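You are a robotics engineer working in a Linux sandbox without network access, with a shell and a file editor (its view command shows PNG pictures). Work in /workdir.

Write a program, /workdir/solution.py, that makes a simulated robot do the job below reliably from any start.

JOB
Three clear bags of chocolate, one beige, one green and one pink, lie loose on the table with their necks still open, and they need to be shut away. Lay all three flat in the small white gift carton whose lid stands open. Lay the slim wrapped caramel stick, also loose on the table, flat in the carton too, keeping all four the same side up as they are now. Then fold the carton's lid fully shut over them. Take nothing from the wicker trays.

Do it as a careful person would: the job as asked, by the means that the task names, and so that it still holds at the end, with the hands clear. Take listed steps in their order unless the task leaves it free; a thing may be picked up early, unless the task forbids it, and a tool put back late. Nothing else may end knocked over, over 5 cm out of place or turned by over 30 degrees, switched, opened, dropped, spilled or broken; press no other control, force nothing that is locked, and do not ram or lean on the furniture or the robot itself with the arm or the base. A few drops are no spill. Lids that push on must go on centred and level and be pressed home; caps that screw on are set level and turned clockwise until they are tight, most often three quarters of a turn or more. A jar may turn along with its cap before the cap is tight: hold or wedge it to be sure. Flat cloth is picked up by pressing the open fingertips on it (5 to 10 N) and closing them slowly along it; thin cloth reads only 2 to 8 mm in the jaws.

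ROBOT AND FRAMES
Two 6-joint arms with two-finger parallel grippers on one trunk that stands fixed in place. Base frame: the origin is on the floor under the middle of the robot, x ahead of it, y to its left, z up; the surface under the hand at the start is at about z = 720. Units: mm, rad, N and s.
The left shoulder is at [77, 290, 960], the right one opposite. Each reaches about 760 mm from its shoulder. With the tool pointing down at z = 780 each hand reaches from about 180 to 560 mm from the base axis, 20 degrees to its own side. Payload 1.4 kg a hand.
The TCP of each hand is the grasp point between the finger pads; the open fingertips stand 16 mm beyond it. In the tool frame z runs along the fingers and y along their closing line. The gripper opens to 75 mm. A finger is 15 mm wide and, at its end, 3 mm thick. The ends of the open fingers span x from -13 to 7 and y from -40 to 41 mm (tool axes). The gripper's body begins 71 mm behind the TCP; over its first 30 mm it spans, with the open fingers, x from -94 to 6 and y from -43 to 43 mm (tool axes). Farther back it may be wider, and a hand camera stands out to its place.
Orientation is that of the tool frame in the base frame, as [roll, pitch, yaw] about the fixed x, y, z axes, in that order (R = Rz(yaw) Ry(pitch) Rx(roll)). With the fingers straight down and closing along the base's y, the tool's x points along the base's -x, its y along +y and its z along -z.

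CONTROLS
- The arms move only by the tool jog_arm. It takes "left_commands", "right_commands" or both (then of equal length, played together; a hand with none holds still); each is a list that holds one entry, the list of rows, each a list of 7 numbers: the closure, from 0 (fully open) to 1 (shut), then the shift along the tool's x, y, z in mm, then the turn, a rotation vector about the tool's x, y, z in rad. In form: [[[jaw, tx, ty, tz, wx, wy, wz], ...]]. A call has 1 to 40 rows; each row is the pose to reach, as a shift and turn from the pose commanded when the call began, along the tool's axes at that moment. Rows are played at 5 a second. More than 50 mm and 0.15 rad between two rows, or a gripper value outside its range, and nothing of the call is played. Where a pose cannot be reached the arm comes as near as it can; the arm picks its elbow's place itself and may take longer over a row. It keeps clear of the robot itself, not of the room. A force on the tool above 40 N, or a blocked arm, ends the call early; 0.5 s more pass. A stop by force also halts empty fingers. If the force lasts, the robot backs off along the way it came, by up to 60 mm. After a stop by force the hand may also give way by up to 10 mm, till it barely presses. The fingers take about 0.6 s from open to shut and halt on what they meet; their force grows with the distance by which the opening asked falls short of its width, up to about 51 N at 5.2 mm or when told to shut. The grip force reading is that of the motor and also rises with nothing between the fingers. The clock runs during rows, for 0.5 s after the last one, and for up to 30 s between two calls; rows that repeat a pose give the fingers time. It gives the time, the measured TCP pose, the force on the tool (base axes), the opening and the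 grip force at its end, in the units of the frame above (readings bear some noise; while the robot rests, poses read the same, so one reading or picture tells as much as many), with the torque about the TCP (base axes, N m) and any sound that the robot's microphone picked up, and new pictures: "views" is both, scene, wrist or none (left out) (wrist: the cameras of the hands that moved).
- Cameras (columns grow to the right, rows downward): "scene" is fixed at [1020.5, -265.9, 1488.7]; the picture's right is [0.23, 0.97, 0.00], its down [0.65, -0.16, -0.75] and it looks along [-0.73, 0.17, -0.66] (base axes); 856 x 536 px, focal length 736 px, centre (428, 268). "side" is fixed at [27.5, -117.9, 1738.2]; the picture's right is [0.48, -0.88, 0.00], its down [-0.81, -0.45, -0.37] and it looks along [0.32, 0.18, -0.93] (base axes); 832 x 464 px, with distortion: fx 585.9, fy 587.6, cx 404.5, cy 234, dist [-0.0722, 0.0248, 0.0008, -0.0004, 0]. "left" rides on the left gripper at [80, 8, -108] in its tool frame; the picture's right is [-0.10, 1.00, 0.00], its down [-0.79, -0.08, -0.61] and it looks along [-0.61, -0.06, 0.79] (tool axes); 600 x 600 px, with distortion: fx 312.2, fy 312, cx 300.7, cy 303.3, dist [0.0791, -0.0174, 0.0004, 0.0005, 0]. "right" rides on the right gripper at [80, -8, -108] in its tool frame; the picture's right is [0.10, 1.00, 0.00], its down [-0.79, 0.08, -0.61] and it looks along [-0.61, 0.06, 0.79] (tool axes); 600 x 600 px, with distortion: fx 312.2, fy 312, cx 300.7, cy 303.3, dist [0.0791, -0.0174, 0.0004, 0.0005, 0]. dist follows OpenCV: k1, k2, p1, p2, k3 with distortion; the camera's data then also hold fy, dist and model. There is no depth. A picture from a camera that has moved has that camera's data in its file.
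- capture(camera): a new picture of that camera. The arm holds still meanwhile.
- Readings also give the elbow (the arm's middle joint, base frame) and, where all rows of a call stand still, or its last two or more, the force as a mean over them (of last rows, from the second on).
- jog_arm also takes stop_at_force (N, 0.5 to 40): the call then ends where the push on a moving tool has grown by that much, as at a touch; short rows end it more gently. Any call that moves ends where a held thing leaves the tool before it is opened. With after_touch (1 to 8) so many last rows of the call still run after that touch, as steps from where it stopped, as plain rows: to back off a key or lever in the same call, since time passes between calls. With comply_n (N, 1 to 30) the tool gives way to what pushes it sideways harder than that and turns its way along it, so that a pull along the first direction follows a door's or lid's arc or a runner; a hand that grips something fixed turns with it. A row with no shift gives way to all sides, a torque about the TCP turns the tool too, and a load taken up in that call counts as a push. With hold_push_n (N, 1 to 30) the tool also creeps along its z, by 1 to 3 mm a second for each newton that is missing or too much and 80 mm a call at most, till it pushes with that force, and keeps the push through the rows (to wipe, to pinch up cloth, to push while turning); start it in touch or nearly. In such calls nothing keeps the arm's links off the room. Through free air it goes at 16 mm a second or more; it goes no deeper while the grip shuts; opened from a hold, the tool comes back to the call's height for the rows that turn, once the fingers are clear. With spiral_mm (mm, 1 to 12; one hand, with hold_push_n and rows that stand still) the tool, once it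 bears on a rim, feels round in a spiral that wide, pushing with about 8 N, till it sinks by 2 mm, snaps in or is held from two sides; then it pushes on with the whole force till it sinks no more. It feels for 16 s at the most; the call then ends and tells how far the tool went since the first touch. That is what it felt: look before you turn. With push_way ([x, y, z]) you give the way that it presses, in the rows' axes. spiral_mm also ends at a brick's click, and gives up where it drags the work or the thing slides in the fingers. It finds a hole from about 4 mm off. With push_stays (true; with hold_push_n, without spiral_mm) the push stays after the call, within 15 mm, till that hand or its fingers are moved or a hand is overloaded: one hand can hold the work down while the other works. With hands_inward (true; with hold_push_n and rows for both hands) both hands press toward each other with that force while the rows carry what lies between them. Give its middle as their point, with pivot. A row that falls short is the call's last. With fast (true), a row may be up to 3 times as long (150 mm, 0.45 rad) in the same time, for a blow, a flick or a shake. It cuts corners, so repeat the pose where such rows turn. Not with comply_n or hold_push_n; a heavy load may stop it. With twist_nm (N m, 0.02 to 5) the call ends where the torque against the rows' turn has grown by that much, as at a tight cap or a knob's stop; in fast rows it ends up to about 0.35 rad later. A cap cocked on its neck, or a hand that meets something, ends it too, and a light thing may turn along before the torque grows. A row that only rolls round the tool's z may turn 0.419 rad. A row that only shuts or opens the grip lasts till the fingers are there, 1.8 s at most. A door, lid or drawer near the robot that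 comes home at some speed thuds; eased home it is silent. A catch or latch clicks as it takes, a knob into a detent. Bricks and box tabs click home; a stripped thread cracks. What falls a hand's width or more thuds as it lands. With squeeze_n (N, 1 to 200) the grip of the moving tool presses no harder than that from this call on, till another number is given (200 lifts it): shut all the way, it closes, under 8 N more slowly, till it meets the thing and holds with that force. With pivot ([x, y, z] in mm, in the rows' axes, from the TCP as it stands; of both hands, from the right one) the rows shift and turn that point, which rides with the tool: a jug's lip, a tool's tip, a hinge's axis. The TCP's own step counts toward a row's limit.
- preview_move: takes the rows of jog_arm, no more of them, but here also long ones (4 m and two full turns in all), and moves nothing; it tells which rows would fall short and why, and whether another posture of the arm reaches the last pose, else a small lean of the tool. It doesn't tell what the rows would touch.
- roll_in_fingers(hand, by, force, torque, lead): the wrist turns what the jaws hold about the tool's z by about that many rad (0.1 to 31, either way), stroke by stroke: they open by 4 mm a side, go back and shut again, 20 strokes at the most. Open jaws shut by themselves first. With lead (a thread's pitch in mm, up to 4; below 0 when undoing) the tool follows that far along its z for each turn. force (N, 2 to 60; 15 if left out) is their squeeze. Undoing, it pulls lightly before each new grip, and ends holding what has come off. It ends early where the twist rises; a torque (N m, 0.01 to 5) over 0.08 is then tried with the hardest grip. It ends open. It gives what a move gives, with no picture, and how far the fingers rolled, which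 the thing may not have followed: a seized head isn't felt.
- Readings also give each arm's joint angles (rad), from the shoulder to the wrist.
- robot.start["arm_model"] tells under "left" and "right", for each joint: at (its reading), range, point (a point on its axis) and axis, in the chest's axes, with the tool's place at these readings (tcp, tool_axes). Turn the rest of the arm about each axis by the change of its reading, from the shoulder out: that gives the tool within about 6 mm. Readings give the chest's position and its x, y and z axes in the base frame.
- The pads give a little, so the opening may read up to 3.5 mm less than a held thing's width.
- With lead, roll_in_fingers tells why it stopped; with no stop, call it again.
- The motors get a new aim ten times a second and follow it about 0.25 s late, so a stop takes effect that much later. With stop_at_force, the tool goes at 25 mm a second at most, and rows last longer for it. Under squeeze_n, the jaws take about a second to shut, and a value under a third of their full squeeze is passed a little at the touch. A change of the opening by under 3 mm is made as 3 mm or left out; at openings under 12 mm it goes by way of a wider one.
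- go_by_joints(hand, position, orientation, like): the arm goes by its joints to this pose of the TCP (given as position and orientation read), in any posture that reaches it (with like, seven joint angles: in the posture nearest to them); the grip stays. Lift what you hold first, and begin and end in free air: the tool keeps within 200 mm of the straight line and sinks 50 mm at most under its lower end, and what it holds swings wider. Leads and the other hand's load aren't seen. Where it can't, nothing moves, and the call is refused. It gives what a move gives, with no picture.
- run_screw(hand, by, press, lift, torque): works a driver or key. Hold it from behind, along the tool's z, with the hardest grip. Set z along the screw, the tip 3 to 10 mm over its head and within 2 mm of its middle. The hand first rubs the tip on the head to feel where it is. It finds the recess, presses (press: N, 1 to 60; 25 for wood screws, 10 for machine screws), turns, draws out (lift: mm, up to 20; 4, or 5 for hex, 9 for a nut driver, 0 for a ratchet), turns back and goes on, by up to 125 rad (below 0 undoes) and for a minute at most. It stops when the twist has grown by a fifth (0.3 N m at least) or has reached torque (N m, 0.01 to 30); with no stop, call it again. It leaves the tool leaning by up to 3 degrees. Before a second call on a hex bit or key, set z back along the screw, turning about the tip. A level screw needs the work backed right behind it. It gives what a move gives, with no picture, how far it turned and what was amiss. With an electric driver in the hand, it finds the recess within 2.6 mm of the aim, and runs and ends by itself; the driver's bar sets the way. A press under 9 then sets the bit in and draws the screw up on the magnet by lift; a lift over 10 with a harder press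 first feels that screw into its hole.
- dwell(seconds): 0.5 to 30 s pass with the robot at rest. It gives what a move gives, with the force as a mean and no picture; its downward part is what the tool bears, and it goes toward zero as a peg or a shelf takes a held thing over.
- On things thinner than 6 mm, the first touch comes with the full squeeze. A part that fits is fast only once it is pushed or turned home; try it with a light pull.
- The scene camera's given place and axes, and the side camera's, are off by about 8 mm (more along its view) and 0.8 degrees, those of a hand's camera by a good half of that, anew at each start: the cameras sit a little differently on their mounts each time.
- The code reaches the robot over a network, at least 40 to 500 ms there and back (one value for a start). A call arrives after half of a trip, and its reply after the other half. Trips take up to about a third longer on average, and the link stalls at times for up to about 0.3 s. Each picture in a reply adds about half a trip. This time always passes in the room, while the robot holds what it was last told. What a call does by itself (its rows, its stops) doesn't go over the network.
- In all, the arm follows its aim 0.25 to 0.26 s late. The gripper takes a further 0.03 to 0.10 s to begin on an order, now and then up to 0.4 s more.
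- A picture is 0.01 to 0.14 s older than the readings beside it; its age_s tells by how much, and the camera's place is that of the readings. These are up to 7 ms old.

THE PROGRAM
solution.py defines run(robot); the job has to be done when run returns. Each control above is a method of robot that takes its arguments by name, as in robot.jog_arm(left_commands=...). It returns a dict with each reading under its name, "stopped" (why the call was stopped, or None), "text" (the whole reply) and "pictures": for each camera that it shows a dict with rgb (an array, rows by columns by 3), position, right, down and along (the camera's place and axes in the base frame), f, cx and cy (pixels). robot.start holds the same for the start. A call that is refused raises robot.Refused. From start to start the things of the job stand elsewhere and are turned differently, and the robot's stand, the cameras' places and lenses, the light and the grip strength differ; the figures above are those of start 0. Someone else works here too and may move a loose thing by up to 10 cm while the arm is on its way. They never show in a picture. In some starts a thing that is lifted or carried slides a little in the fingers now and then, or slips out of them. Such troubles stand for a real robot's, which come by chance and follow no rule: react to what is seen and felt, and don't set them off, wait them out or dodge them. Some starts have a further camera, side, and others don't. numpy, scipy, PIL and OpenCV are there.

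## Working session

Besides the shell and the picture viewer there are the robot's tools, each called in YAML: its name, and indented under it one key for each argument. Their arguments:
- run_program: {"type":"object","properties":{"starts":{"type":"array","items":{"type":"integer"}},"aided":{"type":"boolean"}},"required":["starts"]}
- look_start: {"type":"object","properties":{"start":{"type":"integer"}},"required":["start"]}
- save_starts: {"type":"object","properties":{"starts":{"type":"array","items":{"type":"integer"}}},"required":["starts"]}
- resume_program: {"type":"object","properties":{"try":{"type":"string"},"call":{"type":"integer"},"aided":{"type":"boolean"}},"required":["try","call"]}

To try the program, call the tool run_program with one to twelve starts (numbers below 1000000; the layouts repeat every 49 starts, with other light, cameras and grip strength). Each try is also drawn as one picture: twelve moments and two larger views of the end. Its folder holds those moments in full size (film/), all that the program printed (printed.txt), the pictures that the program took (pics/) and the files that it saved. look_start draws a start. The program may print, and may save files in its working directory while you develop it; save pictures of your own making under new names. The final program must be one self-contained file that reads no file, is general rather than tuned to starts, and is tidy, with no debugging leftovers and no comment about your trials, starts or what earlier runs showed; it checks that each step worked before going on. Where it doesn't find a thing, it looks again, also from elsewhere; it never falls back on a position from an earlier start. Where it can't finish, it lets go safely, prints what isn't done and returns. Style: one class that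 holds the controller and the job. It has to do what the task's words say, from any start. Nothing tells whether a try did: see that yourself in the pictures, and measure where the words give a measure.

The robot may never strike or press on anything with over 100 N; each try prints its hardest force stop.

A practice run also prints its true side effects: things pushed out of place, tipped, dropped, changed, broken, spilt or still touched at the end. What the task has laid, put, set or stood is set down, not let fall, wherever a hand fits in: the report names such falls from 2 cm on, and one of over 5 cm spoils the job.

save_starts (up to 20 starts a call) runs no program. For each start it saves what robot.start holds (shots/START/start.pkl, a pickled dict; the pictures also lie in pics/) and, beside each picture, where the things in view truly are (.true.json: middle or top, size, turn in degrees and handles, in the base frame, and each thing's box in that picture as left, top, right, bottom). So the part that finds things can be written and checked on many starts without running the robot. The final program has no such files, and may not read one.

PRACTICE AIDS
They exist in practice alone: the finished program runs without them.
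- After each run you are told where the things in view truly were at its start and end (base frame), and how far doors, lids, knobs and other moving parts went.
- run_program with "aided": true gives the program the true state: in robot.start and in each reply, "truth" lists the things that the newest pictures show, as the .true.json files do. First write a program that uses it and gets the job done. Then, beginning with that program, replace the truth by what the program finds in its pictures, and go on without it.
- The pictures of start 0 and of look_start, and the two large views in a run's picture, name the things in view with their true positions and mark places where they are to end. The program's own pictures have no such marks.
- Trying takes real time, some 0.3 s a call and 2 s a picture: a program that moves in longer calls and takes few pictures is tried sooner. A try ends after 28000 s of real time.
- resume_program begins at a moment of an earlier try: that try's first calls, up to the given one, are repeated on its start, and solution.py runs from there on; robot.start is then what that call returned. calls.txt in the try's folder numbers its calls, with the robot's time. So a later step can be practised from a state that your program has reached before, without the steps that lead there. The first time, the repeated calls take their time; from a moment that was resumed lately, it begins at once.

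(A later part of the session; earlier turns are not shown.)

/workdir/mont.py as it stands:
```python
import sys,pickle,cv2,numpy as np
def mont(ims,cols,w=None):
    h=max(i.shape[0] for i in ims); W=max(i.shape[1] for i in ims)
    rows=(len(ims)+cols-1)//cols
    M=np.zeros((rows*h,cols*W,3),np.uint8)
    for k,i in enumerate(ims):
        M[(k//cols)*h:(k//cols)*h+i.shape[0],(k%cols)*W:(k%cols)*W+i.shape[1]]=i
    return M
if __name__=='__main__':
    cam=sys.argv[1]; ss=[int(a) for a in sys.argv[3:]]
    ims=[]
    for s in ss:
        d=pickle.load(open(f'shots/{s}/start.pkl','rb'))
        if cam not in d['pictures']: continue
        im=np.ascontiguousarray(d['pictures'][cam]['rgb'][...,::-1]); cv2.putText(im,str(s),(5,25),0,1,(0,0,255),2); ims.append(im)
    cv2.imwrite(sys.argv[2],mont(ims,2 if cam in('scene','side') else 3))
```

```bash
cd /workdir && cat pm.py; ls runs/053_start3084/pics | grep -v json | tr '\n' ' '; ls runs/053_start3084/film
```

```text
import cv2,glob,sys
from mont import mont
d=(glob.glob('/workdir/keep/'+sys.argv[1]) or [glob.glob('/workdir/runs/*'+sys.argv[1])[-1]+'/pics'])[0]+'/'
ims=[]
for n in sys.argv[2:]:
    f=glob.glob(d+n+'*.png')[0]; im=cv2.imread(f)
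    if 'right' in f or 'left' in f: im=im[:450]
    k=min(480/im.shape[1],360/im.shape[0]); im=cv2.resize(im,None,fx=k,fy=k,interpolation=cv2.INTER_AREA)
    cv2.putText(im,n,(4,16),0,.55,(255,0,0),2); ims.append(im)
cv2.imwrite('/workdir/v/a.png',mont(ims,min(3,len(ims))))
000_left.png 000_right.png 000_scene.png 000_side.png 004_scene.png 005_side.png 008_left.png 012_left.png 015_left.png 018_left.png 022_left.png 027_right.png 031_right.png 034_right.png 037_right.png 040_right.png 043_scene.png 044_side.png 045_scene.png 046_side.png 047_left.png 048_right.png 051_right.png 054_right.png 067_right.png 069_right.png 079_scene.png 080_side.png 081_left.png 082_right.png 085_right.png 089_right.png 092_right.png 095_right.png 107_right.png 123_scene.png 124_side.png 125_left.png 126_right.png 128_left.png 132_left.png 136_scene.png 137_side.png 138_left.png 139_right.png 141_left.png 145_left.png 157_left.png 159_left.png 175_left.png 177_scene.png 178_side.png 179_left.png 180_right.png 183_right.png 187_right.png 198_right.png 200_right.png 215_right.png 217_scene.png 218_side.png 219_left.png 220_right.png 222_right.png 224_right.png 236_right.png 238_right.png 253_right.png 255_scene.png 256_side.png 257_left.png 258_right.png 260_left.png 263_left.png 276_left.png 278_left.png 293_left.png 295_scene.png 296_side.png 297_left.png 298_right.png 313_left.png 00_0s.png
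01_30s.png
02_71s.png
03_113s.png
04_149s.png
05_190s.png
06_235s.png
07_280s.png
08_345s.png
09_442s.png
10_532s.png
11_633s.png
```

```bash
cd /workdir && python3 pm.py 053_start3084 054 089 095 107 183 187 215 253 293
```

```text
(no output)
```

View /workdir/v/a.png

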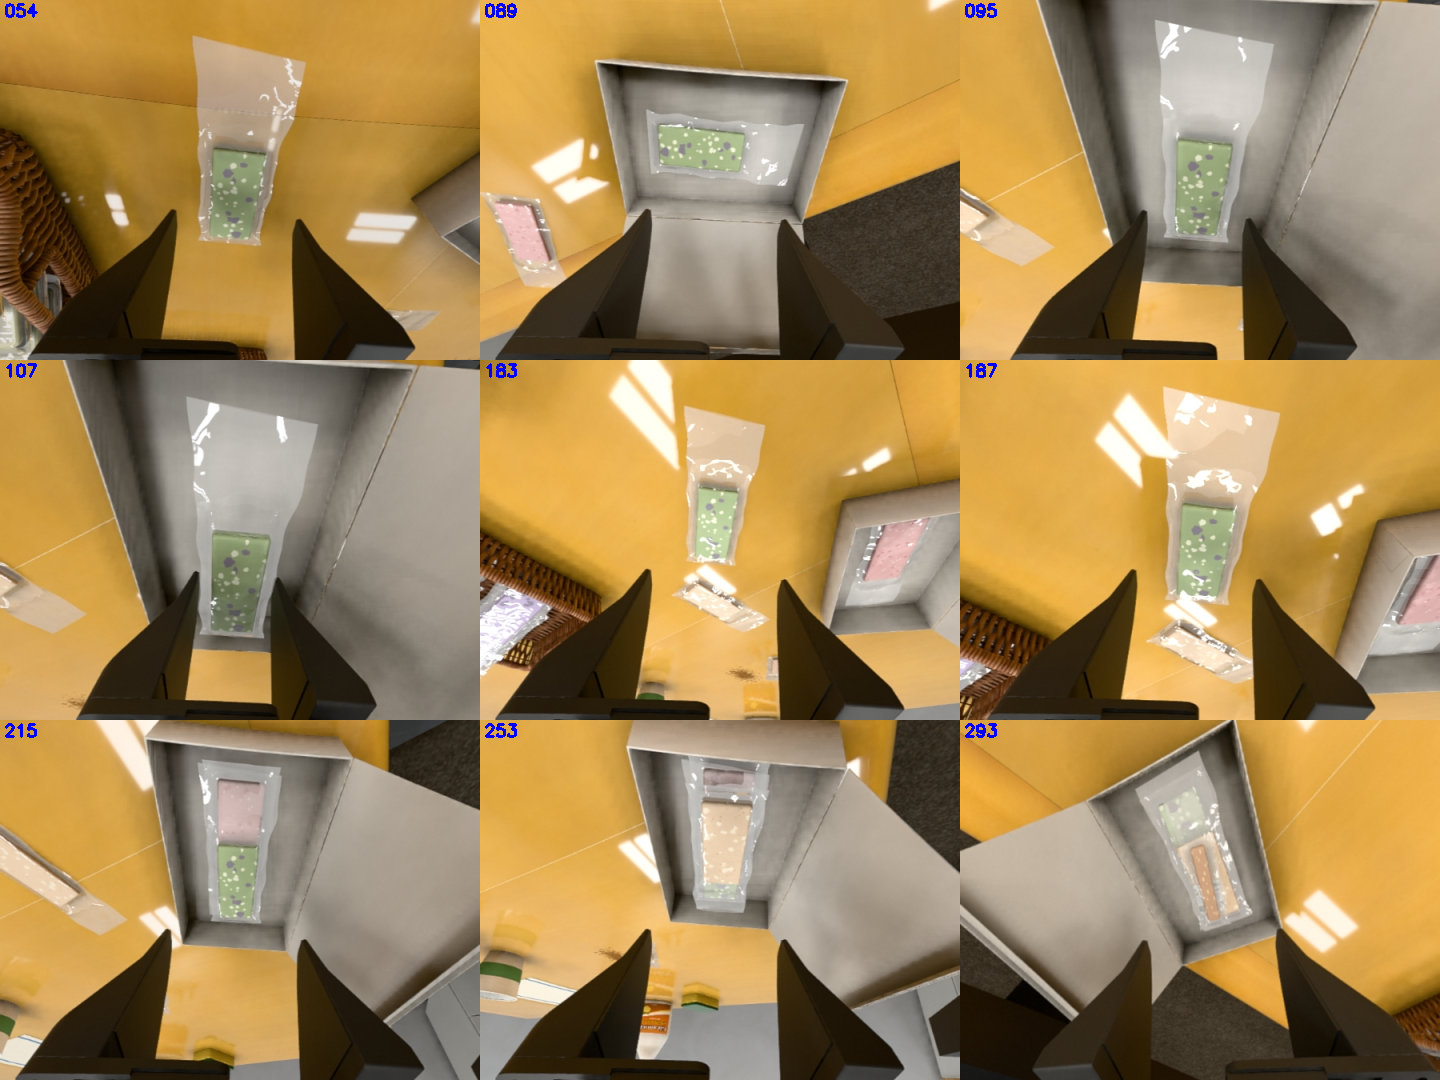

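```bash
cd /workdir && sed -n 160,440p src/f_job.py
```

```text
                way, miss = found[1] - found[0], project(view, found) - project(view, sights[-1][1:])
                if (norm(eyes[1] - eyes[0]) > 70 and abs(miss).max() < 4
                        and abs(norm(way) - 2 * shape.sweet[0]) < 6):
                    stray.frame = packet.frame = self.settle(
                        pose(found.mean(0)) @ spin("z", np.arctan2(way[1], way[0]))
                        @ spin("y", -np.arcsin(way[2] / norm(way))) @ pose(-ends.mean(0)))
                    self.loose = [other for other in self.loose if apart(other.frame, packet.frame) > 30]
                    return packet
        self.stray = None
        raise RuntimeError(f"the {shape.name} is not where it was left")

    def settle(self, frame):
        """A measured frame, made level if it lies about flat on the stack or on the table."""
        level, rise, slope = (self.stack_height(), 5, 0.12) if self.in_carton(frame) else (0, 15, 0.22)
        flat = abs(frame[2, 3] - TABLE - level) < rise and abs(frame[2, 0]) < slope
        return shift(z=level) @ levelled(frame) if flat else frame

    def refind(self, views, packet, reaches):
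        """Bring a packet's frame and colour up to date by the first close view that shows it in reach.

        Its size in the picture tells its distance, which makes up for an error in the hand's height.
        """
        shape, frame, looks = packet.shape, packet.frame, (0.3, packet.rosy) if self.stray else (1.0, None)
        for view in views:
            for reach in reaches:
                rough = self.fit_packet(view, shape, shift(z=5) @ frame, reach, 9 * DEG, *looks).frame
                frames = along_ray(view, rough, rough[2, 3] + span(12, 3))
                seen = self.best_packet(view, shape, frames, 10, 4 * DEG, *looks)
                if seen.total > 0.72 + reach / 200 and apart(rough, frame) < reach - 2:
                    seen = self.read_side(view, seen)
                    packet.frame = shift(z=(frame - seen.frame)[2, 3]) @ seen.frame
                    packet.shape, packet.rosy = seen.shape, seen.rosy
                    return
        raise RuntimeError(f"the {shape.name} is not where it was seen")

    def close_up(self, arm, frame, near):
        """Postures that bring a hand's camera close over a frame, those near this one first."""
        choices = self.viewpoints(arm, place_of(frame, [0, 0, 5]), (230, 280, 340), 30)[:25]
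        return choices[np.argsort(norm(choices - near, axis=1))]

    def approach(self, packet):
        """Bring the hand that is to take a packet near it. Gives the plan for the grip."""
        plan, arm = self.plan_grip(packet), None
        for _ in range(2):
            if plan.arm is not arm:
                arm = plan.arm
                self.make_way(arm)
                postures = self.close_up(arm, packet.frame, self.joints_for(arm, packet.frame @ plan.grip)[0])
                if len(postures):
                    self.refind(self.tour(arm, postures, 2), packet, (26, 60))
                plan = self.plan_grip(packet)
        return plan

    def make_room(self, packet, cost):
        """Where a grip is awkward, slide the packet or else the carton. Tells whether it did."""
        if cost > 3 and self.on_bare_table(packet.frame):
            plan = self.plan_nudge(packet, cost - 2 * self.pushes)
            if plan:
                self.push(plan, 20)
                self.stray = None
                return True
        if cost > 6 > self.plan_drag(packet).cost:
            self.push(self.plan_drag(packet), 20)
            return True
        if np.isfinite(cost):
            return False
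        away = (self.carton.frame - packet.frame)[:2, 3]
        if norm(away) > 200 or not self.shove_carton(away):
            raise RuntimeError(f"no grip brings the {packet.shape.name} to the carton")
        return True

    def pick(self, packet, plan):
        """Grip a packet by its long edges, with the fingertips on what it lies on, and lift it."""
        arm, neck = plan.arm, packet.frame[:3, 0]
        self.tried.append((arm.hand, self.joints_for(arm, packet.frame @ plan.grip)[0]))
        self.make_way(arm)
        self.set_jaw(arm, plan.opening)
        self.travel(arm, self.joints_for(arm, shift(z=34) @ packet.frame @ plan.grip)[0])
        self.refind([self.look(arm.hand)], packet, (26,))
        if neck @ packet.frame[:3, 0] < 0:
            raise RuntimeError(f"the {packet.shape.name} seems to lie the other way round")
        tool = packet.frame @ plan.grip
        if self.packed and self.in_carton(packet.frame):
            # The fingertips stay above the stack, so as not to take that along.
            tool = shift(z=max(TABLE + self.stack_height() + 7 - place_of(tool, TIP)[2], 0)) @ tool
        self.slide(arm, shift(z=22) @ tool)
        self.lower(arm, tool, 20 if packet.frame[2, 3] < TABLE + 5 else 4)
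        self.set_jaw(arm, 0)
        if not self.holds(arm, packet.shape):
            raise RuntimeError(f"the {arm.hand} hand has missed the {packet.shape.name}")
        arm.held = Record(shape=packet.shape, rosy=packet.rosy, frame=inv(plan.hold),
                          origin=packet.frame @ plan.hold)
        self.loose, self.stray = [other for other in self.loose if other is not packet], None
        self.lift(arm, 35)
        self.check_hold(arm, self.look(arm.hand), 1.0)

    def holds(self, arm, shape):
        return -6 < self.opening(arm) - shape.grip < 10

    def check_hold(self, arm, view, film):
        """Feel that the packet is still in the fingers and, unless it shows edge on, see how it lies."""
        held, tool = arm.held, self.tool_at(arm)
        if not self.holds(arm, held.shape):
            raise RuntimeError(f"the {held.shape.name} has slipped out of the {arm.hand} hand")
        if (inv(held.frame) @ arm.mount)[2, 3] < 42:
            return
        squashed = Record(**vars(held.shape))
        squashed.film, squashed.sweet = np.array([squashed.film, squashed.sweet]) * [1, 0.9]
        hanging = tool @ held.frame @ shift(z=-3)
        near, far = (self.fit_packet(view, squashed, hanging, reach, 15.5 * DEG, film, held.rosy)
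                     for reach in (5, 18))
        # Where the film doesn't show, edges behind the packet can pass for the sweet's ends.
        seen = far if film or far.total > near.total + 0.1 else near
        if seen.sweet < 0.35:
            raise RuntimeError(f"the {held.shape.name} lies askew in the {arm.hand} hand")
        held.frame = held.frame @ inv(hanging) @ seen.frame

    def landing(self, arm, spots):
        """The tool pose that lays the held packet on the stack or, given spots, on one or else back."""
        shape = arm.held.shape
        frames, price = self.berths(shape) if spots is None else (spots, 0)
        tools = frames @ inv(arm.held.frame)
        cost = price + self.rate(arm, tools, shape.grip + RELEASE, 40)
        cost += 0.3 * norm(self.joints_for(arm, tools)[0] - self.joints(arm), axis=1)
        if np.isfinite(cost).any():
            return tools[cost.argmin()]
        if spots is None:
            raise RuntimeError(f"the {shape.name} can't be laid in as it is held")
        return arm.held.origin

    def set_down(self, arm, tool, rise):
        """Come straight down by rise to the tool pose, let go at the touch and go up again."""
        self.travel(arm, self.joints_for(arm, shift(z=rise) @ tool)[0])
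        self.slide(arm, shift(z=rise - 4) @ tool)
        self.slide(arm, shift(z=17) @ tool)
        if not -14 < self.lower(arm, tool, 20) < 12:
            raise RuntimeError(f"the {arm.held.shape.name} does not come to rest where it should")
        self.set_jaw(arm, self.opening(arm) + RELEASE)
        self.part_with(arm, False)
        self.lift(arm, rise + 10)
        self.set_jaw(arm, JAW)

    def part_with(self, arm, fallen):
        """Note that a hand is empty; its packet is stray till it is known where that lies."""
        held, arm.held, self.slips = arm.held, None, self.slips + fallen
        self.stray = Record(arm=arm, shape=held.shape, rosy=held.rosy, doubtful=fallen,
                            frame=self.tool_at(arm) @ held.frame)

    def set_aside(self, arm, spots):
        """Lay the held packet on one of these spots on the table."""
        self.set_down(arm, self.landing(arm, spots), 32)
        if not self.in_carton(self.stray.frame):
            self.stray = None

    def turn_over(self, giver):
        """Pass the held packet to the other hand, which takes it from beneath and lays it down."""
        held, taker = giver.held, next(arm for arm in self.arms.values() if arm is not giver)
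        taken = place_of(inv(held.frame), [-3, 0, 16])[0]
        along, facing = (taken - 29, np.pi) if taken > -13 else (taken + 29, 0)
        hold = hand_pose(shift(along), facing, 15 * DEG)
        grip, rests = shift(z=held.shape.thick + 10) @ spin("x", np.pi) @ hold, self.free_spots() @ hold
        cost = self.rate(taker, rests, JAW, 40)
        if not np.isfinite(cost).any():
            raise RuntimeError(f"there is no room to turn the {held.shape.name} back over")
        give = self.plan_pass(giver, taker, grip) @ inv(held.frame)
        self.travel(giver, self.joints_for(giver, give)[0])
        self.check_hold(giver, self.look(giver.hand), 0.0)
        take = self.tool_at(giver) @ held.frame @ grip
        self.travel(taker, self.joints_for(taker, take @ shift(z=-PART))[0])
        self.slide(taker, take)
        self.set_jaw(taker, 0)
        keeper, other = (taker, giver) if self.holds(taker, held.shape) else (giver, taker)
        self.set_jaw(other, JAW)
        if keeper is taker:
            giver.held, taker.held, held.frame, held.origin = None, held, inv(hold), rests[cost.argmin()]
        self.slide(other, self.tool_at(other) @ shift(z=-PART))
        self.park(other)
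        self.set_aside(keeper, self.free_spots())

    def lay(self, arm):
        """Lay the held packet on the stack in the carton. Gives it as it is then seen."""
        held, level, self.pushes = arm.held, self.stack_height(), 0
        tool = self.landing(arm, None)
        self.travel(arm, self.joints_for(arm, shift(*20 * tool[:2, 0], RIM + 28 - level) @ tool)[0])
        view = self.look(arm.hand)
        self.check_hold(arm, view, 0.0)
        cover(view.hidden, project(view, carry(self.tool_at(arm) @ held.frame, outline_of(held.shape)[:10])))
        self.track_carton([view], 0.7)
        self.set_down(arm, self.landing(arm, None), RIM + 16 - level)
        frame = shift(z=level) @ levelled(self.stray.frame)
        for posture in self.close_up(arm, frame, self.joints(arm))[:1]:
            self.travel(arm, posture)
        view = self.look(arm.hand)
        self.register(view, 12)
        return self.fit_packet(view, held.shape, frame, 24, 15.5 * DEG, 0.0, held.rosy)

    def count_in(self, packet, across=16, room=10):
        """Count a packet as packed if it lies this near the carton's middle line and clear of its ends."""
        frame = inv(self.carton.frame) @ packet.frame
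        inside = abs(carry(frame, outline_of(packet.shape))) < [HALF_WIDTH, HALF_LENGTH - room, RIM + 2]
        if not (inside.all() and packet.sweet > 0.5 and abs(frame[0, 3]) < across):
            return False
        self.stray.frame = frame
        self.packed.append(self.stray)
        self.stray, self.tried, self.pushes = None, [], 0
        return True

    def leave_stray(self, packet):
        """Count a stray packet in if it lies on an undisturbed stack, or if nothing can be done about it."""
        level, disturbed = packet.frame[2, 2] > 0.999, self.pushes and self.packed
        if not (self.stray.doubtful or disturbed) and self.count_in(packet, 16, 4 if level else 10):
            return True
        if (min(self.plan_grip(packet).cost, self.plan_drag(packet).cost) < 6
                or not self.count_in(packet, HALF_WIDTH, 4)):
            return False
        self.packed[-1].doubtful = True
        return True

    def unpack(self, arm):
        """Lay what was taken out of the carton on the table; the packet under it is to be checked anew."""
        self.set_aside(arm, self.free_spots())
        if self.packed and not self.stray:
            self.stray, self.tried, self.pushes = self.packed.pop(), [], 0
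            self.stray.frame = self.carton.frame @ self.stray.frame

    def advance(self, packet):
        """Bring a packet onto the stack or, if one grip won't do, a step nearer to that."""
        plan = self.approach(packet)
        if self.make_room(packet, plan.cost):
            return
        self.pick(packet, plan)
        if packet.shape.sweet == LABEL:
            self.turn_over(plan.arm)
        elif self.in_carton(packet.frame):
            self.unpack(plan.arm)
        elif not self.on_bare_table(packet.frame):
            self.set_aside(plan.arm, self.free_spots())
        elif plan.spot is not None:
            self.set_aside(plan.arm, plan.spot[None])
        else:
            self.count_in(self.lay(plan.arm))

    def pack(self, count):
        """Work on till the carton holds so many packets: first the bags, then the stick.

        After a setback, a stray packet on the table is looked for afresh, like any loose one.
        """
        if self.stray and self.on_bare_table(self.stray.frame):
            self.stray = None
        for _ in range(6):
            shape = BAG if len(self.packed) < 3 else STICK
            packet = self.find_stray() if self.stray else self.find(shape)
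            if not (self.stray and self.leave_stray(packet)):
                self.advance(packet)
            if len(self.packed) == count:
                return
        raise RuntimeError(f"the {shape.name} does not lie in the carton yet")

    # ------------------------------------------------------------------ the lid

    def see_lid(self, arm):
        """Look at the carton and measure how far its lid stands open."""
        for view in self.tour(arm, self.viewpoints(arm, place_of(self.carton.frame, [0, 0, RIM]))[:30], 3):
            fits = [self.match_carton([view], self.carton.frame, lids * DEG, 40, 15.5 * DEG)[0]
                    for lids in (np.arange(2), np.arange(4, 40, 4), np.arange(40, 151, 6))]
            fit = self.best_fit([max(fits, key=lambda fit: fit.share)], 0.7)
            if fit:
                self.carton = Record(frame=levelled(fit.frame), lid=max(fit.lid, 0))
                return
        raise RuntimeError("the lid is not to be seen")

    def shut_lid(self):
        """Fold the lid down with the fingertips, press it home and see that it is shut."""
        self.survey()
        if self.carton.lid < 20 * DEG and apart(self.carton.frame, self.home) > SHOVE:
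            raise RuntimeError("pressing the lid again might push the carton out of place")
        plan = self.plan_fold()
        if plan.cost > 4 and self.shove_carton(np.array([1.0, 0])):
            self.survey()
            plan = self.plan_fold()
        if not np.isfinite(plan.cost):
```

```bash
cd /workdir && sed -n 205,400p src/d_see.py; sed -n 55,100p runs/053_start3084/calls.txt | cut -c1-200
```

```text
            fits.append(self.fit_carton(view, *aligned, doubt=30))
        return self.best_fit(fits, 0.8)

    def register(self, view, reach):
        """Set a view's camera right by where it shows the carton. Gives the correction, or None."""
        fit = self.best_fit(self.match_carton([view], self.carton.frame, [self.carton.lid], reach), 0.7)
        if not fit:
            return None
        nudge = self.carton.frame @ inv(fit.frame)
        view.camera = nudge @ view.camera
        return nudge

    # ------------------------------------------------------------------ seeing the packets

    def top_view(self, view, frame, half_x, half_y, step=1):
        """Pixels of a grid on a frame's plane (rows along x), and which of them are out of sight."""
        x, y = np.meshgrid(span(half_x, step), span(half_y, step), indexing="ij")
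        points = carry(frame, np.dstack([x, y, 0 * x]))
        pixels, into = project(view, points), inv(self.carton.frame)
        free = unobstructed(carry(into, points[1::3, 1::3]), (into @ view.camera)[:3, 3], self.carton.lid)
        behind = cv2.dilate(cv2.resize(np.float32(~free), x.shape[::-1]), np.ones((5, 5)))
        hidden = np.maximum(view.hidden, cv2.dilate(view.dark, np.ones((5, 5))))
        return pixels, np.maximum(sample(hidden, pixels, 1.0), behind)

    def in_carton(self, frame):
        return (abs((inv(self.carton.frame) @ frame)[:2, 3]) < [HALF_WIDTH, HALF_LENGTH]).all()

    def on_bare_table(self, frame):
        return frame[2, 3] < TABLE + 1 and not self.in_carton(frame)

    def spot_packets(self, view):
        """Everything on the table that a view shows to be a bag or a stick."""
        step = 3
        pixels, hidden = self.top_view(view, shift(*AREA_MIDDLE, TABLE + 4), *AREA, step)
        wood, film, white = (sample(m, pixels) * (1 - hidden)
                             for m in (view.wood, view.film, view.white))
        other = 1 - wood - film - white - hidden
        within = film + 0.2 * white - wood - other
        around = wood + 0.5 * (white + hidden) - 0.5 * (other + film)
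        x, y = np.meshgrid(span(81, step), span(81, step), indexing="ij")
        yaws, found = np.arange(20) * np.pi / 20, []
        for shape in (BAG, STICK):
            scores = []
            for yaw in yaws:
                beyond = np.maximum(abs(x * np.cos(yaw) + y * np.sin(yaw)) - shape.film[0],
                                    abs(y * np.cos(yaw) - x * np.sin(yaw)) - shape.film[1])
                core, ring = beyond < -1, (beyond > 3) & (beyond < 12)
                scores.append(cv2.filter2D(within, -1, core / core.sum())
                              + cv2.filter2D(around, -1, ring / ring.sum()))
            score, turn = np.max(scores, 0), np.argmax(scores, 0)
            for _ in range(6):
                i, j = np.unravel_index(score.argmax(), score.shape)
                if score[i, j] < 1.15:
                    break
                place = AREA_MIDDLE + (np.array([i, j]) - np.array(score.shape) // 2) * step
                packet = self.fit_packet(view, shape, on_table(*place, yaws[turn[i, j]]))
                packet.score = packet.outline + packet.sweet + score[i, j] - 1
                found.append(packet)
                cv2.circle(score, (int(j), int(i)), 14, 0, -1)
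        return found

    def fit_packet(self, view, shape, frame, reach=12, swing=9 * DEG, film=1.0, rosy=None):
        """Refine a packet's frame, within its plane, on the edges of its film and its sweet.

        With the sweet's colour given as rosy, that very packet is meant, and that way round.
        """
        half_x, half_y = (int(half) + reach + 10 for half in shape.film)
        window = np.s_[half_x - reach:half_x + reach + 1, half_y - reach:half_y + reach + 1]
        shade = np.dstack([np.log(view.rgb.mean(2) + 12), 1.5 * view.rosy, 0.7 * view.pale])
        eye = (inv(frame) @ view.camera)[:3, 3]

        def border(maps, middle, size):
            """Mean of four edge maps (-x, +x, -y, +y) along a rectangle's sides, for each shift."""
            total = 0
            for edge, (axis, sign) in zip(maps, product((0, 1), (-1, 1))):
                length = 2 * int(size[1 - axis] - 2) + 1
                line = cv2.blur(edge.astype(np.float32), (1, length) if axis else (length, 1))
                at = middle + sign * size[axis] * np.eye(2)[axis]
                moved = cv2.warpAffine(line, np.array([[1, 0, -at[1]], [0, 1, -at[0]]]),
                                       line.shape[::-1])
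                total = total + moved[window] * (0.3 if axis else 0.2)
            return total

        def slopes(image):
            return [cv2.Sobel(image, -1, i, 1 - i, scale=1 / 8) for i in (0, 1)]

        best = Record(total=-1)
        for yaw in span(swing, max(swing / 15, 1.5 * DEG)):
            turned = frame @ spin("z", yaw)
            pixels, hidden = self.top_view(view, turned @ shift(z=3), half_x, half_y)
            rise = slopes(sample(np.minimum(view.pale, 0.8), pixels))
            outline = border([np.tanh(np.maximum(sign * g, 0) / 0.09) * (1 - hidden)
                              for g in rise for sign in (1, -1)], 0, shape.film)
            pixels, hidden = self.top_view(view, turned @ shift(z=shape.thick - 1), half_x, half_y)
            gx, gy = (norm(g, axis=2) for g in slopes(sample(shade, pixels)))
            ends, sides = (np.tanh(np.maximum(a - b, 0) / 0.05) * (1 - hidden)
                           for a, b in ((gx, gy), (gy, gx)))
            alike = 0 * hidden if rosy is None else ramp(abs(sample(view.rosy, pixels) - rosy), 0.14, 0.05)
            alike = cv2.blur(alike, (2 * int(shape.sweet[1]) + 1, 2 * int(shape.sweet[0]) + 1))
            for way in (1, -1) if rosy is None else (1,):
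                # The sweet's outline takes in those of its sides that face the camera.
                top = np.outer([-1, 1], shape.sweet) + [way * shape.sweet_at, 0]
                corners = np.vstack([top, top + (eye[:2] - top) * (shape.thick - 3) / eye[2]])
                size = np.ptp(corners, axis=0) / 2
                sweet = border([ends, ends, sides, sides], corners.min(0) + size, size)
                colour = np.roll(alike, -way * shape.sweet_at, 0)[window]
                total = blur(film * outline + sweet + 0.6 * colour, 0.8)
                i, j = np.unravel_index(total.argmax(), total.shape)
                if total[i, j] > best.total:
                    at = turned @ shift(i - reach, j - reach) @ spin("z", (way < 0) * np.pi)
                    best = Record(frame=at, shape=shape, total=total[i, j],
                                  outline=outline[i, j], sweet=sweet[i, j], colour=colour[i, j])
        top = best.frame @ shift(shape.sweet_at, 0, shape.thick - 1)
        pixels = self.top_view(view, top, shape.sweet[0] - 3, shape.sweet[1] - 2)[0]
        best.rosy = np.median(sample(view.rosy, pixels)) if rosy is None else rosy
        return best

    def best_packet(self, view, shape, frames, *search):
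        """The best of the fits that begin at these frames."""
        fits = [self.fit_packet(view, shape, frame, *search) for frame in frames]
        return max(fits, key=lambda fit: fit.total)

    def read_side(self, view, packet):
        """A packet as it is or, if a fall on the table has brought its label up, fitted by that."""
        shape = packet.shape
        if not self.slips or self.in_carton(packet.frame):
            return packet
        pixels, hidden = self.top_view(view, packet.frame @ shift(z=shape.thick - 1), 80, 13)
        # Clear film with the white carton behind it would pass for a label.
        carton = np.zeros_like(view.hidden)
        for face in carton_faces(self.carton.lid):
            cover(carton, project(view, carry(self.carton.frame, face)))
        hidden = np.maximum(hidden, sample(carton, pixels))
        shade, pale, rosy = (sample(m, pixels) for m in (np.log(view.rgb.mean(2) + 1), view.pale, view.rosy))
        shade, fine, pale, rosy, hidden = (sliding_window_view(m, (21, 17)).reshape(-1, 21 * 17)
                                           for m in (shade, abs(shade - blur(shade, 3)), pale, rosy, hidden))
        dark, middling, bright = np.percentile(shade, (10, 50, 90), axis=1)
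        white = (pale.min(1) > 0.87) & (pale.std(1) + rosy.std(1) < 0.04) & (rosy.mean(1) < 0.08)
        white &= (hidden.mean(1) < 0.5) & (middling > np.log(0.75 * view.light))
        printed = white & (fine.mean(1) > 0.03) & (middling - dark > (bright - middling).clip(0.07) + 0.12)
        if printed.sum() < 8:
            return packet
        x, y = (along[printed].mean() for along in grid(span(70, 1), span(5, 1)))
        frame = packet.frame @ shift(x, y) @ spin("z", (x > 0) * np.pi) @ shift(-shape.label_at)
        overturned = Record(**{**vars(shape), "sweet": LABEL, "sweet_at": shape.label_at})
        fit = self.fit_packet(view, overturned, frame, 6, 4 * DEG, 1.0, rosy[printed].mean())
        return fit if fit.sweet > 0.48 else packet

    def fit_stray(self, view):
        """The best match for the stray packet near where it was left, at any height and slope."""
        points, along = carton_edges((inv(self.carton.frame) @ view.camera)[:3, 3], self.carton.lid)
        dashes = carry(self.carton.frame, np.stack([points - 4 * along, points + 4 * along], 1))
        cv2.polylines(view.hidden, np.int32(np.round(project(view, dashes))), False, 1, 7)
        shape, rosy = self.stray.shape, self.stray.rosy
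        frames = shift(z=np.arange(0, 40, 12)) @ levelled(self.stray.frame)
        rough = self.best_packet(view, shape, frames, 90, 60 * DEG, 0.3, rosy).frame
        height, nod = grid(np.arange(0, 41, 4), np.arange(-2, 3) * 12 * DEG)
        frames = along_ray(view, rough, TABLE + height) @ spin("y", nod)
        return self.best_packet(view, shape, frames[height >= 45 * abs(nod)], 10, 5 * DEG, 0.3, rosy)

    def note_packets(self, views):
        """Replace the list of loose packets by what the views show, the clearest first."""
        self.loose = []
        for view in views:
            view.packets = view.packets or self.spot_packets(view)
        for packet in sorted((p for view in views for p in view.packets), key=lambda p: -p.score):
            offsets = [abs((inv(other.frame) @ packet.frame)[:2, 3]) for other in self.loose]
            near = min(apart(packet.frame, pose(arm.points[0])) for arm in self.arms.values()) < 720
            if (packet.score > 1.25 and near and not self.in_carton(packet.frame)
                    and not any((offset < [85, 34]).all() for offset in offsets)):
                self.loose.append(packet)

    def map_clutter(self, views):
        """Map, in layers of 20 mm, the distance to space that other things may fill.

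        That is where no view sees the table, save on the robot's side of the table's near edge.
        """
        x, y = np.meshgrid(span(AREA[0], 10), span(AREA[1], 10), indexing="ij")
        spots = np.dstack([x, y, 0 * x]) + [*AREA_MIDDLE, TABLE]
        points, bare, covered = spots + np.arange(14)[:, None, None, None] * [0, 0, 20], 0, 0
        for view in views:
            wood = view.wood * (1 - view.hidden) * ramp(abs(view.rosy), 0.14, 0.09)
            wood = cv2.dilate(cv2.erode(blur(wood, 1.5), np.ones((9, 9))), np.ones((7, 7)))
            pixels = project(view, points)
            bare = bare + (sample(wood, pixels) > 0.8)
            covered = covered + (sample(wood + view.hidden, pixels[0], 1.0) < 0.5)
        table = bare[0] > 0.3 * covered
        known = [(p.frame, (*p.shape.film, 1)) for p in self.loose if p.score > 1.5]
        known.append((self.carton.frame @ shift(30), (HALF_WIDTH + 40, HALF_LENGTH + 10, 1)))
        other = ~table & (self.gap(spots[..., None, :], 25, known) > 0)
        height = 20.0 * (bare == 0).sum(0) * other
        height[(bare[:3] > 0).all(0) | (bare[1:4] > 0).all(0)] = 0
        corners = cv2.approxPolyDP(cv2.convexHull(np.float32(spots[table][:, :2])), 20, True)[:, 0]
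        outward = (np.roll(corners, -1, 0) - corners)[:, ::-1] * [1, -1]
        edge = outward[:, 0].argmin()
        near = (spots[..., :2] - corners[edge]) @ outward[edge] > -45 * norm(outward[edge])
55 180.4 s jog_arm
56 182.0 s jog_arm
57 183.8 s jog_arm
58 184.9 s jog_arm
59 189.7 s jog_arm
60 191.3 s jog_arm
61 191.6 s capture
62 191.9 s capture
63 192.2 s capture
64 192.5 s capture
65 203.4 s jog_arm
66 203.6 s capture
67 217.3 s jog_arm
68 220.4 s jog_arm
69 220.6 s capture
70 235.1 s jog_arm
71 235.3 s capture
72 240.1 s jog_arm
73 242.3 s jog_arm
74 242.5 s capture
75 244.2 s jog_arm
76 245.1 s jog_arm
77 246.6 s jog_arm
78 247.7 s jog_arm
79 249.0 s jog_arm
80 250.1 s jog_arm
81 251.2 s jog_arm
82 252.1 s jog_arm
83 255.0 s jog_arm
84 256.8 s jog_arm
85 257.0 s capture
86 261.7 s jog_arm
87 262.6 s jog_arm
88 263.7 s jog_arm
89 265.1 s jog_arm
90 266.1 s jog_arm
91 267.2 s jog_arm
92 268.3 s jog_arm
93 269.4 s jog_arm
94 270.6 s jog_arm
95 272.3 s jog_arm
96 274.0 s jog_arm
97 275.9 s jog_arm
98 280.2 s jog_arm
99 280.4 s capture
100 280.8 s capture
```

```bash
cd /workdir && rm -rf runs/*/pics; md5sum solution.py
```

```text
e56deb7e7b7a91cf481ea77c5931a74b  solution.py
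```

run_program:
  starts: [3085,3118,3119,3120,3123,3116]
  aided: false

```text
start 3085: the program ran to its end; ended at 547 s after 218 calls; force stops 0; side effects: none; picture: runs/054_start3085/film.png
truly, at the start (base frame, mm): filled almond bag middle [471.0, -9.0, 724.0], turned -151.0 degrees; gift carton top [297.0, 104.0, 722.0], turned 102.0 degrees; filled matcha bag middle [273.0, -183.0, 724.0], turned -68.0 degrees; filled strawberry bag middle [447.0, 358.0, 724.0], turned 161.0 degrees; spare caramel slim stick middle [633.0, 271.0, 723.0], turned -123.0 degrees; gift carton lid middle [279.0, 186.0, 810.0], turned to 120.1 degrees (shut 0.0, open 150.0); berry cake middle [294.0, -429.0, 760.0], turned -90.0 degrees; berry cake middle [324.0, -429.0, 759.0], turned -91.0 degrees; lemon cake middle [360.0, -426.0, 762.0], turned -90.0 degrees; lemon cake middle [389.0, -424.0, 762.0], turned -91.0 degrees; pistachio cake middle [301.0, -486.0, 761.0], turned -91.0 degrees; pistachio cake middle [331.0, -486.0, 761.0], turned -91.0 degrees; cake menu card middle [260.0, -474.0, 757.0], turned -91.0 degrees; white cake middle [362.0, -480.0, 762.0], turned -91.0 degrees; lemon cake middle [419.0, -424.0, 764.0], turned -90.0 degrees; white cake middle [394.0, -478.0, 764.0], turned -90.0 degrees
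truly, at the end (base frame, mm): filled almond bag middle [292.0, 102.0, 737.0], turned 102.0 degrees; gift carton top [296.0, 102.0, 722.0], turned 102.0 degrees; filled matcha bag middle [297.0, 102.0, 745.0], turned -78.0 degrees; filled strawberry bag middle [294.0, 102.0, 728.0], turned -78.0 degrees; spare caramel slim stick middle [296.0, 100.0, 753.0], turned 118.0 degrees; gift carton lid middle [297.0, 99.0, 759.0], turned to -0.0 degrees (shut 0.0, open 150.0); lemon cake middle [360.0, -426.0, 762.0], turned -90.0 degrees; berry cake middle [324.0, -429.0, 759.0], turned -91.0 degrees; berry cake middle [294.0, -429.0, 760.0], turned -90.0 degrees; lemon cake middle [389.0, -424.0, 762.0], turned -91.0 degrees; lemon cake middle [419.0, -424.0, 764.0], turned -90.0 degrees; white cake middle [362.0, -480.0, 762.0], turned -91.0 degrees; pistachio cake middle [331.0, -486.0, 761.0], turned -91.0 degrees; white cake middle [394.0, -478.0, 764.0], turned -90.0 degrees; pistachio cake middle [301.0, -486.0, 761.0], turned -91.0 degrees; cake menu card middle [260.0, -474.0, 757.0], turned -91.0 degrees
truly, parts that move: gift carton lid turns from 0 (shut) to 150 (open) degrees: 120.1 at the start, -0 to 120.6 on the way, -0 at the end; spray bottle trigger turns from 0 (shut) to 20 (open) degrees: -0 at the start, -0 to -0 on the way, -0 at the end
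The job is done.

start 3118: the program ran to its end; ended at 737 s after 301 calls; force stops 0; side effects: none; picture: runs/054_start3118/film.png
truly, at the start (base frame, mm): filled almond bag middle [377.0, -137.0, 724.0], turned -121.0 degrees; gift carton top [349.0, 23.0, 722.0], turned 164.0 degrees; filled matcha bag middle [233.0, -237.0, 724.0], turned 25.0 degrees; filled strawberry bag middle [290.0, 274.0, 724.0], turned -154.0 degrees; spare caramel slim stick middle [574.0, 149.0, 723.0], turned 155.0 degrees; gift carton lid middle [268.0, 45.0, 810.0], turned to 120.1 degrees (shut 0.0, open 150.0); gift carton middle [349.0, 23.0, 739.0], turned 164.0 degrees; berry cake middle [274.0, -444.0, 760.0], turned -95.0 degrees; berry cake middle [304.0, -446.0, 759.0], turned -95.0 degrees; lemon cake middle [340.0, -446.0, 762.0], turned -95.0 degrees; blueberry name card middle [558.0, -281.0, 734.0], turned -97.0 degrees; lemon cake middle [369.0, -447.0, 762.0], turned -95.0 degrees; lemon cake middle [399.0, -449.0, 764.0], turned -95.0 degrees; caramel name card middle [550.0, -348.0, 734.0], turned -97.0 degrees; blueberry chocolate bar middle [608.0, -289.0, 755.0], turned -101.0 degrees; cake menu card middle [236.0, -485.0, 757.0], turned -95.0 degrees
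truly, at the end (base frame, mm): gift carton top [349.0, 23.0, 722.0], turned 164.0 degrees; gift carton lid middle [353.0, 22.0, 759.0], turned to -0.0 degrees (shut 0.0, open 150.0); lemon cake middle [340.0, -446.0, 762.0], turned -95.0 degrees; lemon cake middle [369.0, -447.0, 762.0], turned -95.0 degrees; berry cake middle [304.0, -446.0, 759.0], turned -95.0 degrees; berry cake middle [274.0, -444.0, 760.0], turned -95.0 degrees; lemon cake middle [399.0, -449.0, 764.0], turned -95.0 degrees; white cake middle [337.0, -500.0, 762.0], turned -95.0 degrees; white cake middle [369.0, -501.0, 764.0], turned -95.0 degrees; pistachio cake middle [305.0, -503.0, 761.0], turned -96.0 degrees; white cake middle [400.0, -503.0, 768.0], turned -95.0 degrees; pistachio cake middle [276.0, -500.0, 761.0], turned -95.0 degrees; cake menu card middle [236.0, -485.0, 757.0], turned -95.0 degrees; caramel name card middle [550.0, -348.0, 734.0], turned -97.0 degrees; dark cake middle [392.0, -553.0, 766.0], turned -96.0 degrees; blueberry name card middle [558.0, -281.0, 734.0], turned -97.0 degrees
truly, parts that move: gift carton lid turns from 0 (shut) to 150 (open) degrees: 120.1 at the start, -0 to 120.6 on the way, -0 at the end; spray bottle trigger turns from 0 (shut) to 20 (open) degrees: -0 at the start, -0 to -0 on the way, -0 at the end
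Setback: the right arm was stopped: stopped in row 16 (right hand): the held thing left the tool; the commanded pose is now the measured one.
Setback: the bag is not where it was left.
Setback: the lid stands 4 degrees open.
The job is done.

start 3119: the program ran to its end; ended at 505 s after 204 calls; force stops 0; side effects: none; picture: runs/054_start3119/film.png
truly, at the start (base frame, mm): filled almond bag middle [319.0, -89.0, 724.0], turned 95.0 degrees; gift carton top [304.0, 22.0, 722.0], turned 88.0 degrees; filled matcha bag middle [353.0, -238.0, 724.0], turned 76.0 degrees; filled strawberry bag middle [362.0, 173.0, 724.0], turned -171.0 degrees; spare caramel slim stick middle [504.0, 282.0, 723.0], turned 168.0 degrees; gift carton lid middle [307.0, 106.0, 810.0], turned to 120.1 degrees (shut 0.0, open 150.0); gift carton middle [304.0, 22.0, 739.0], turned 88.0 degrees; berry cake middle [371.0, -459.0, 760.0], turned -85.0 degrees; berry cake middle [401.0, -457.0, 759.0], turned -86.0 degrees; lemon cake middle [437.0, -450.0, 762.0], turned -85.0 degrees; blueberry name card middle [623.0, -251.0, 734.0], turned -88.0 degrees; lemon cake middle [465.0, -446.0, 762.0], turned -86.0 degrees; lemon cake middle [495.0, -444.0, 764.0], turned -86.0 degrees; paper cup middle [663.0, 11.0, 759.0], turned -85.0 degrees; blueberry chocolate bar middle [674.0, -251.0, 755.0], turned -92.0 degrees; caramel name card middle [627.0, -319.0, 734.0], turned -88.0 degrees
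truly, at the end (base frame, mm): filled almond bag middle [306.0, 23.0, 737.0], turned -91.0 degrees; gift carton top [304.0, 21.0, 722.0], turned 88.0 degrees; filled matcha bag middle [302.0, 22.0, 728.0], turned 89.0 degrees; filled strawberry bag middle [305.0, 23.0, 745.0], turned 88.0 degrees; spare caramel slim stick middle [309.0, 18.0, 753.0], turned -92.0 degrees; gift carton lid middle [303.0, 18.0, 759.0], turned to -0.0 degrees (shut 0.0, open 150.0); berry cake middle [371.0, -459.0, 760.0], turned -85.0 degrees; berry cake middle [401.0, -457.0, 759.0], turned -86.0 degrees; lemon cake middle [437.0, -450.0, 762.0], turned -85.0 degrees; lemon cake middle [465.0, -446.0, 762.0], turned -86.0 degrees; cake menu card middle [341.0, -507.0, 757.0], turned -86.0 degrees; lemon cake middle [495.0, -444.0, 764.0], turned -86.0 degrees; pistachio cake middle [382.0, -515.0, 761.0], turned -86.0 degrees; pistachio cake middle [412.0, -512.0, 761.0], turned -86.0 degrees; white cake middle [443.0, -504.0, 762.0], turned -86.0 degrees; white cake middle [474.0, -500.0, 764.0], turned -86.0 degrees
truly, parts that move: gift carton lid turns from 0 (shut) to 150 (open) degrees: 120.1 at the start, -0 to 120.7 on the way, -0 at the end; spray bottle trigger turns from 0 (shut) to 20 (open) degrees: -0 at the start, -0 to -0 on the way, -0 at the end
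The job is done.

start 3120: the program ran to its end; ended at 466 s after 195 calls; force stops 0; side effects: none; picture: runs/054_start3120/film.png
truly, at the start (base frame, mm): filled almond bag middle [294.0, -125.0, 724.0], turned -141.0 degrees; gift carton top [449.0, -34.0, 722.0], turned -87.0 degrees; filled matcha bag middle [285.0, -268.0, 724.0], turned 77.0 degrees; filled strawberry bag middle [448.0, 215.0, 724.0], turned -77.0 degrees; spare caramel slim stick middle [438.0, 119.0, 723.0], turned -72.0 degrees; gift carton lid middle [453.0, -118.0, 810.0], turned to 120.1 degrees (shut 0.0, open 150.0); gift carton middle [449.0, -34.0, 739.0], turned -87.0 degrees; berry cake middle [363.0, -433.0, 760.0], turned -85.0 degrees; berry cake middle [392.0, -431.0, 759.0], turned -86.0 degrees; lemon cake middle [428.0, -425.0, 762.0], turned -86.0 degrees; lemon cake middle [457.0, -421.0, 762.0], turned -86.0 degrees; lemon cake middle [487.0, -418.0, 764.0], turned -86.0 degrees; cake menu card middle [332.0, -481.0, 757.0], turned -86.0 degrees; pistachio cake middle [374.0, -489.0, 761.0], turned -86.0 degrees; pistachio cake middle [404.0, -487.0, 761.0], turned -86.0 degrees; white cake middle [434.0, -479.0, 762.0], turned -86.0 degrees
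truly, at the end (base frame, mm): filled almond bag middle [447.0, -32.0, 737.0], turned 93.0 degrees; gift carton top [449.0, -34.0, 722.0], turned -87.0 degrees; filled matcha bag middle [449.0, -30.0, 745.0], turned 94.0 degrees; filled strawberry bag middle [445.0, -35.0, 728.0], turned -87.0 degrees; spare caramel slim stick middle [450.0, -34.0, 753.0], turned -88.0 degrees; gift carton lid middle [448.0, -30.0, 759.0], turned to -0.0 degrees (shut 0.0, open 150.0); berry cake middle [363.0, -433.0, 760.0], turned -85.0 degrees; berry cake middle [392.0, -431.0, 759.0], turned -86.0 degrees; lemon cake middle [428.0, -425.0, 762.0], turned -86.0 degrees; lemon cake middle [457.0, -421.0, 762.0], turned -86.0 degrees; cake menu card middle [332.0, -481.0, 757.0], turned -86.0 degrees; lemon cake middle [487.0, -418.0, 764.0], turned -86.0 degrees; pistachio cake middle [374.0, -489.0, 761.0], turned -86.0 degrees; pistachio cake middle [404.0, -487.0, 761.0], turned -86.0 degrees; white cake middle [434.0, -479.0, 762.0], turned -86.0 degrees; white cake middle [466.0, -474.0, 764.0], turned -86.0 degrees
truly, parts that move: gift carton lid turns from 0 (shut) to 150 (open) degrees: 120.1 at the start, -0 to 120.6 on the way, -0 at the end; spray bottle trigger turns from 0 (shut) to 20 (open) degrees: -0 at the start, -0 to -0 on the way, -0 at the end
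The job is done.

start 3123: the program ran to its end; ended at 772 s after 297 calls; force stops 0; side effects: none; picture: runs/054_start3123/film.png
truly, at the start (base frame, mm): filled almond bag middle [262.0, 50.0, 724.0], turned 178.0 degrees; gift carton top [434.0, 142.0, 722.0], turned 143.0 degrees; filled matcha bag middle [259.0, -136.0, 724.0], turned 112.0 degrees; filled strawberry bag middle [399.0, 424.0, 724.0], turned -25.0 degrees; spare caramel slim stick middle [616.0, 270.0, 723.0], turned -91.0 degrees; gift carton lid middle [367.0, 193.0, 810.0], turned to 120.1 degrees (shut 0.0, open 150.0); gift carton middle [434.0, 142.0, 739.0], turned 143.0 degrees; sponge middle [536.0, 506.0, 736.0]; berry cake middle [322.0, -381.0, 760.0], turned -87.0 degrees; berry cake middle [352.0, -379.0, 759.0], turned -87.0 degrees; blueberry name card middle [580.0, -180.0, 734.0], turned -89.0 degrees; lemon cake middle [388.0, -374.0, 762.0], turned -87.0 degrees; lemon cake middle [417.0, -371.0, 762.0], turned -87.0 degrees
truly, at the end (base frame, mm): filled almond bag middle [439.0, 149.0, 745.0], turned 142.0 degrees; gift carton top [434.0, 143.0, 722.0], turned 143.0 degrees; filled matcha bag middle [433.0, 140.0, 737.0], turned 143.0 degrees; filled strawberry bag middle [436.0, 145.0, 728.0], turned -37.0 degrees; spare caramel slim stick middle [439.0, 145.0, 753.0], turned -37.0 degrees; gift carton lid middle [437.0, 141.0, 759.0], turned to -0.0 degrees (shut 0.0, open 150.0); berry cake middle [322.0, -381.0, 760.0], turned -87.0 degrees; berry cake middle [352.0, -379.0, 759.0], turned -87.0 degrees; lemon cake middle [388.0, -374.0, 762.0], turned -87.0 degrees; lemon cake middle [417.0, -371.0, 762.0], turned -87.0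 degrees; lemon cake middle [446.0, -369.0, 764.0], turned -87.0 degrees; pistachio cake middle [332.0, -437.0, 761.0], turned -87.0 degrees; pistachio cake middle [361.0, -435.0, 761.0], turned -88.0 degrees; cake menu card middle [290.0, -428.0, 757.0], turned -87.0 degrees; white cake middle [392.0, -428.0, 762.0], turned -87.0 degrees; white cake middle [424.0, -424.0, 764.0], turned -87.0 degrees
truly, parts that move: gift carton lid turns from 0 (shut) to 150 (open) degrees: 120.1 at the start, -0 to 120.9 on the way, -0 at the end; spray bottle trigger turns from 0 (shut) to 20 (open) degrees: -0 at the start, -0 to -0 on the way, -0 at the end
Setback: the left arm was stopped: stopped in row 21 (left hand): the held thing left the tool; the commanded pose is now the measured one.
Setback: the left arm was stopped: stopped in row 8 (left hand): the held thing left the tool; the commanded pose is now the measured one.
The job is done.

start 3116: the program ran to its end; ended at 486 s after 199 calls; force stops 0; side effects: none; picture: runs/054_start3116/film.png
truly, at the start (base frame, mm): filled almond bag middle [363.0, -112.0, 724.0], turned 6.0 degrees; gift carton top [435.0, 142.0, 722.0], turned 50.0 degrees; filled matcha bag middle [424.0, -256.0, 724.0], turned -79.0 degrees; filled strawberry bag middle [417.0, 335.0, 724.0], turned -79.0 degrees; spare caramel slim stick middle [652.0, 271.0, 723.0], turned -100.0 degrees; gift carton lid middle [488.0, 206.0, 810.0], turned to 120.1 degrees (shut 0.0, open 150.0); gift carton middle [435.0, 142.0, 739.0], turned 50.0 degrees; sponge middle [597.0, 452.0, 736.0]; berry cake middle [355.0, -428.0, 760.0], turned -89.0 degrees
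truly, at the end (base frame, mm): filled almond bag middle [435.0, 145.0, 728.0], turned 50.0 degrees; gift carton top [435.0, 142.0, 722.0], turned 50.0 degrees; filled matcha bag middle [447.0, 147.0, 745.0], turned -130.0 degrees; filled strawberry bag middle [439.0, 148.0, 737.0], turned -120.0 degrees; spare caramel slim stick middle [448.0, 142.0, 753.0], turned -130.0 degrees; gift carton lid middle [433.0, 139.0, 759.0], turned to -0.0 degrees (shut 0.0, open 150.0); berry cake middle [355.0, -428.0, 760.0], turned -89.0 degrees; berry cake middle [384.0, -427.0, 759.0], turned -89.0 degrees; lemon cake middle [421.0, -423.0, 762.0], turned -89.0 degrees; lemon cake middle [450.0, -421.0, 762.0], turned -89.0 degrees; cake menu card middle [322.0, -474.0, 757.0], turned -89.0 degrees; pistachio cake middle [363.0, -484.0, 761.0], turned -89.0 degrees; lemon cake middle [479.0, -420.0, 764.0], turned -89.0 degrees; pistachio cake middle [392.0, -483.0, 761.0], turned -89.0 degrees; white cake middle [424.0, -477.0, 762.0], turned -89.0 degrees; white cake middle [456.0, -474.0, 764.0], turned -89.0 degrees
truly, parts that move: gift carton lid turns from 0 (shut) to 150 (open) degrees: 120.1 at the start, -0 to 120.7 on the way, -0 at the end; spray bottle trigger turns from 0 (shut) to 20 (open) degrees: -0 at the start, -0 to -0 on the way, -0 at the end
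The job is done.
```

```bash
cd /workdir && ls runs/054_start3118/pics | grep -v json | sed 's/.png//' | tr '\n' ' '; echo; echo; ls runs/054_start3123/pics | grep -v json | sed 's/.png//' | tr '\n' ' '
```

```text
000_left 000_right 000_scene 000_side 007_scene 008_side 011_left 015_left 018_left 021_left 024_left 028_left 033_right 037_right 040_right 043_right 046_right 049_right 051_scene 052_side 053_scene 054_side 055_left 056_right 059_right 062_right 074_right 076_right 094_right 096_scene 097_side 098_left 099_right 102_right 118_scene 119_side 120_left 121_right 123_right 127_right 136_right 141_scene 142_side 143_left 144_right 146_right 150_right 152_right 155_right 157_right 159_scene 160_side 161_left 162_right 164_right 179_scene 180_side 181_left 182_right 184_right 187_right 197_right 199_right 215_right 217_scene 218_side 219_left 220_right 222_left 225_left 229_left 238_left 240_left 257_left 259_scene 260_side 261_left 262_right 264_left 267_left 280_left 282_left 296_left 298_scene 299_side 300_left 301_right 315_right 318_scene 319_side 320_left 321_right 334_left 

000_left 000_right 000_scene 000_side 007_scene 008_side 011_left 015_left 018_left 021_left 024_left 028_right 031_right 034_right 037_right 040_right 043_scene 044_side 045_scene 046_side 047_left 048_right 051_left 054_left 066_left 072_scene 073_side 074_left 075_right 078_left 082_left 085_left 087_left 091_left 095_left 098_left 112_left 131_scene 132_side 133_left 134_right 136_left 140_left 152_left 154_left 171_left 174_scene 175_side 176_left 177_right 179_left 183_left 192_left 195_left 211_left 213_scene 214_side 215_left 216_right 218_right 221_right 233_right 235_right 250_right 252_scene 253_side 254_left 255_right 257_left 260_left 271_left 275_scene 276_side 277_left 278_right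 280_left 283_left 286_left 289_left 299_left 301_left 316_left 318_scene 319_side 320_left 321_right 335_left 
```

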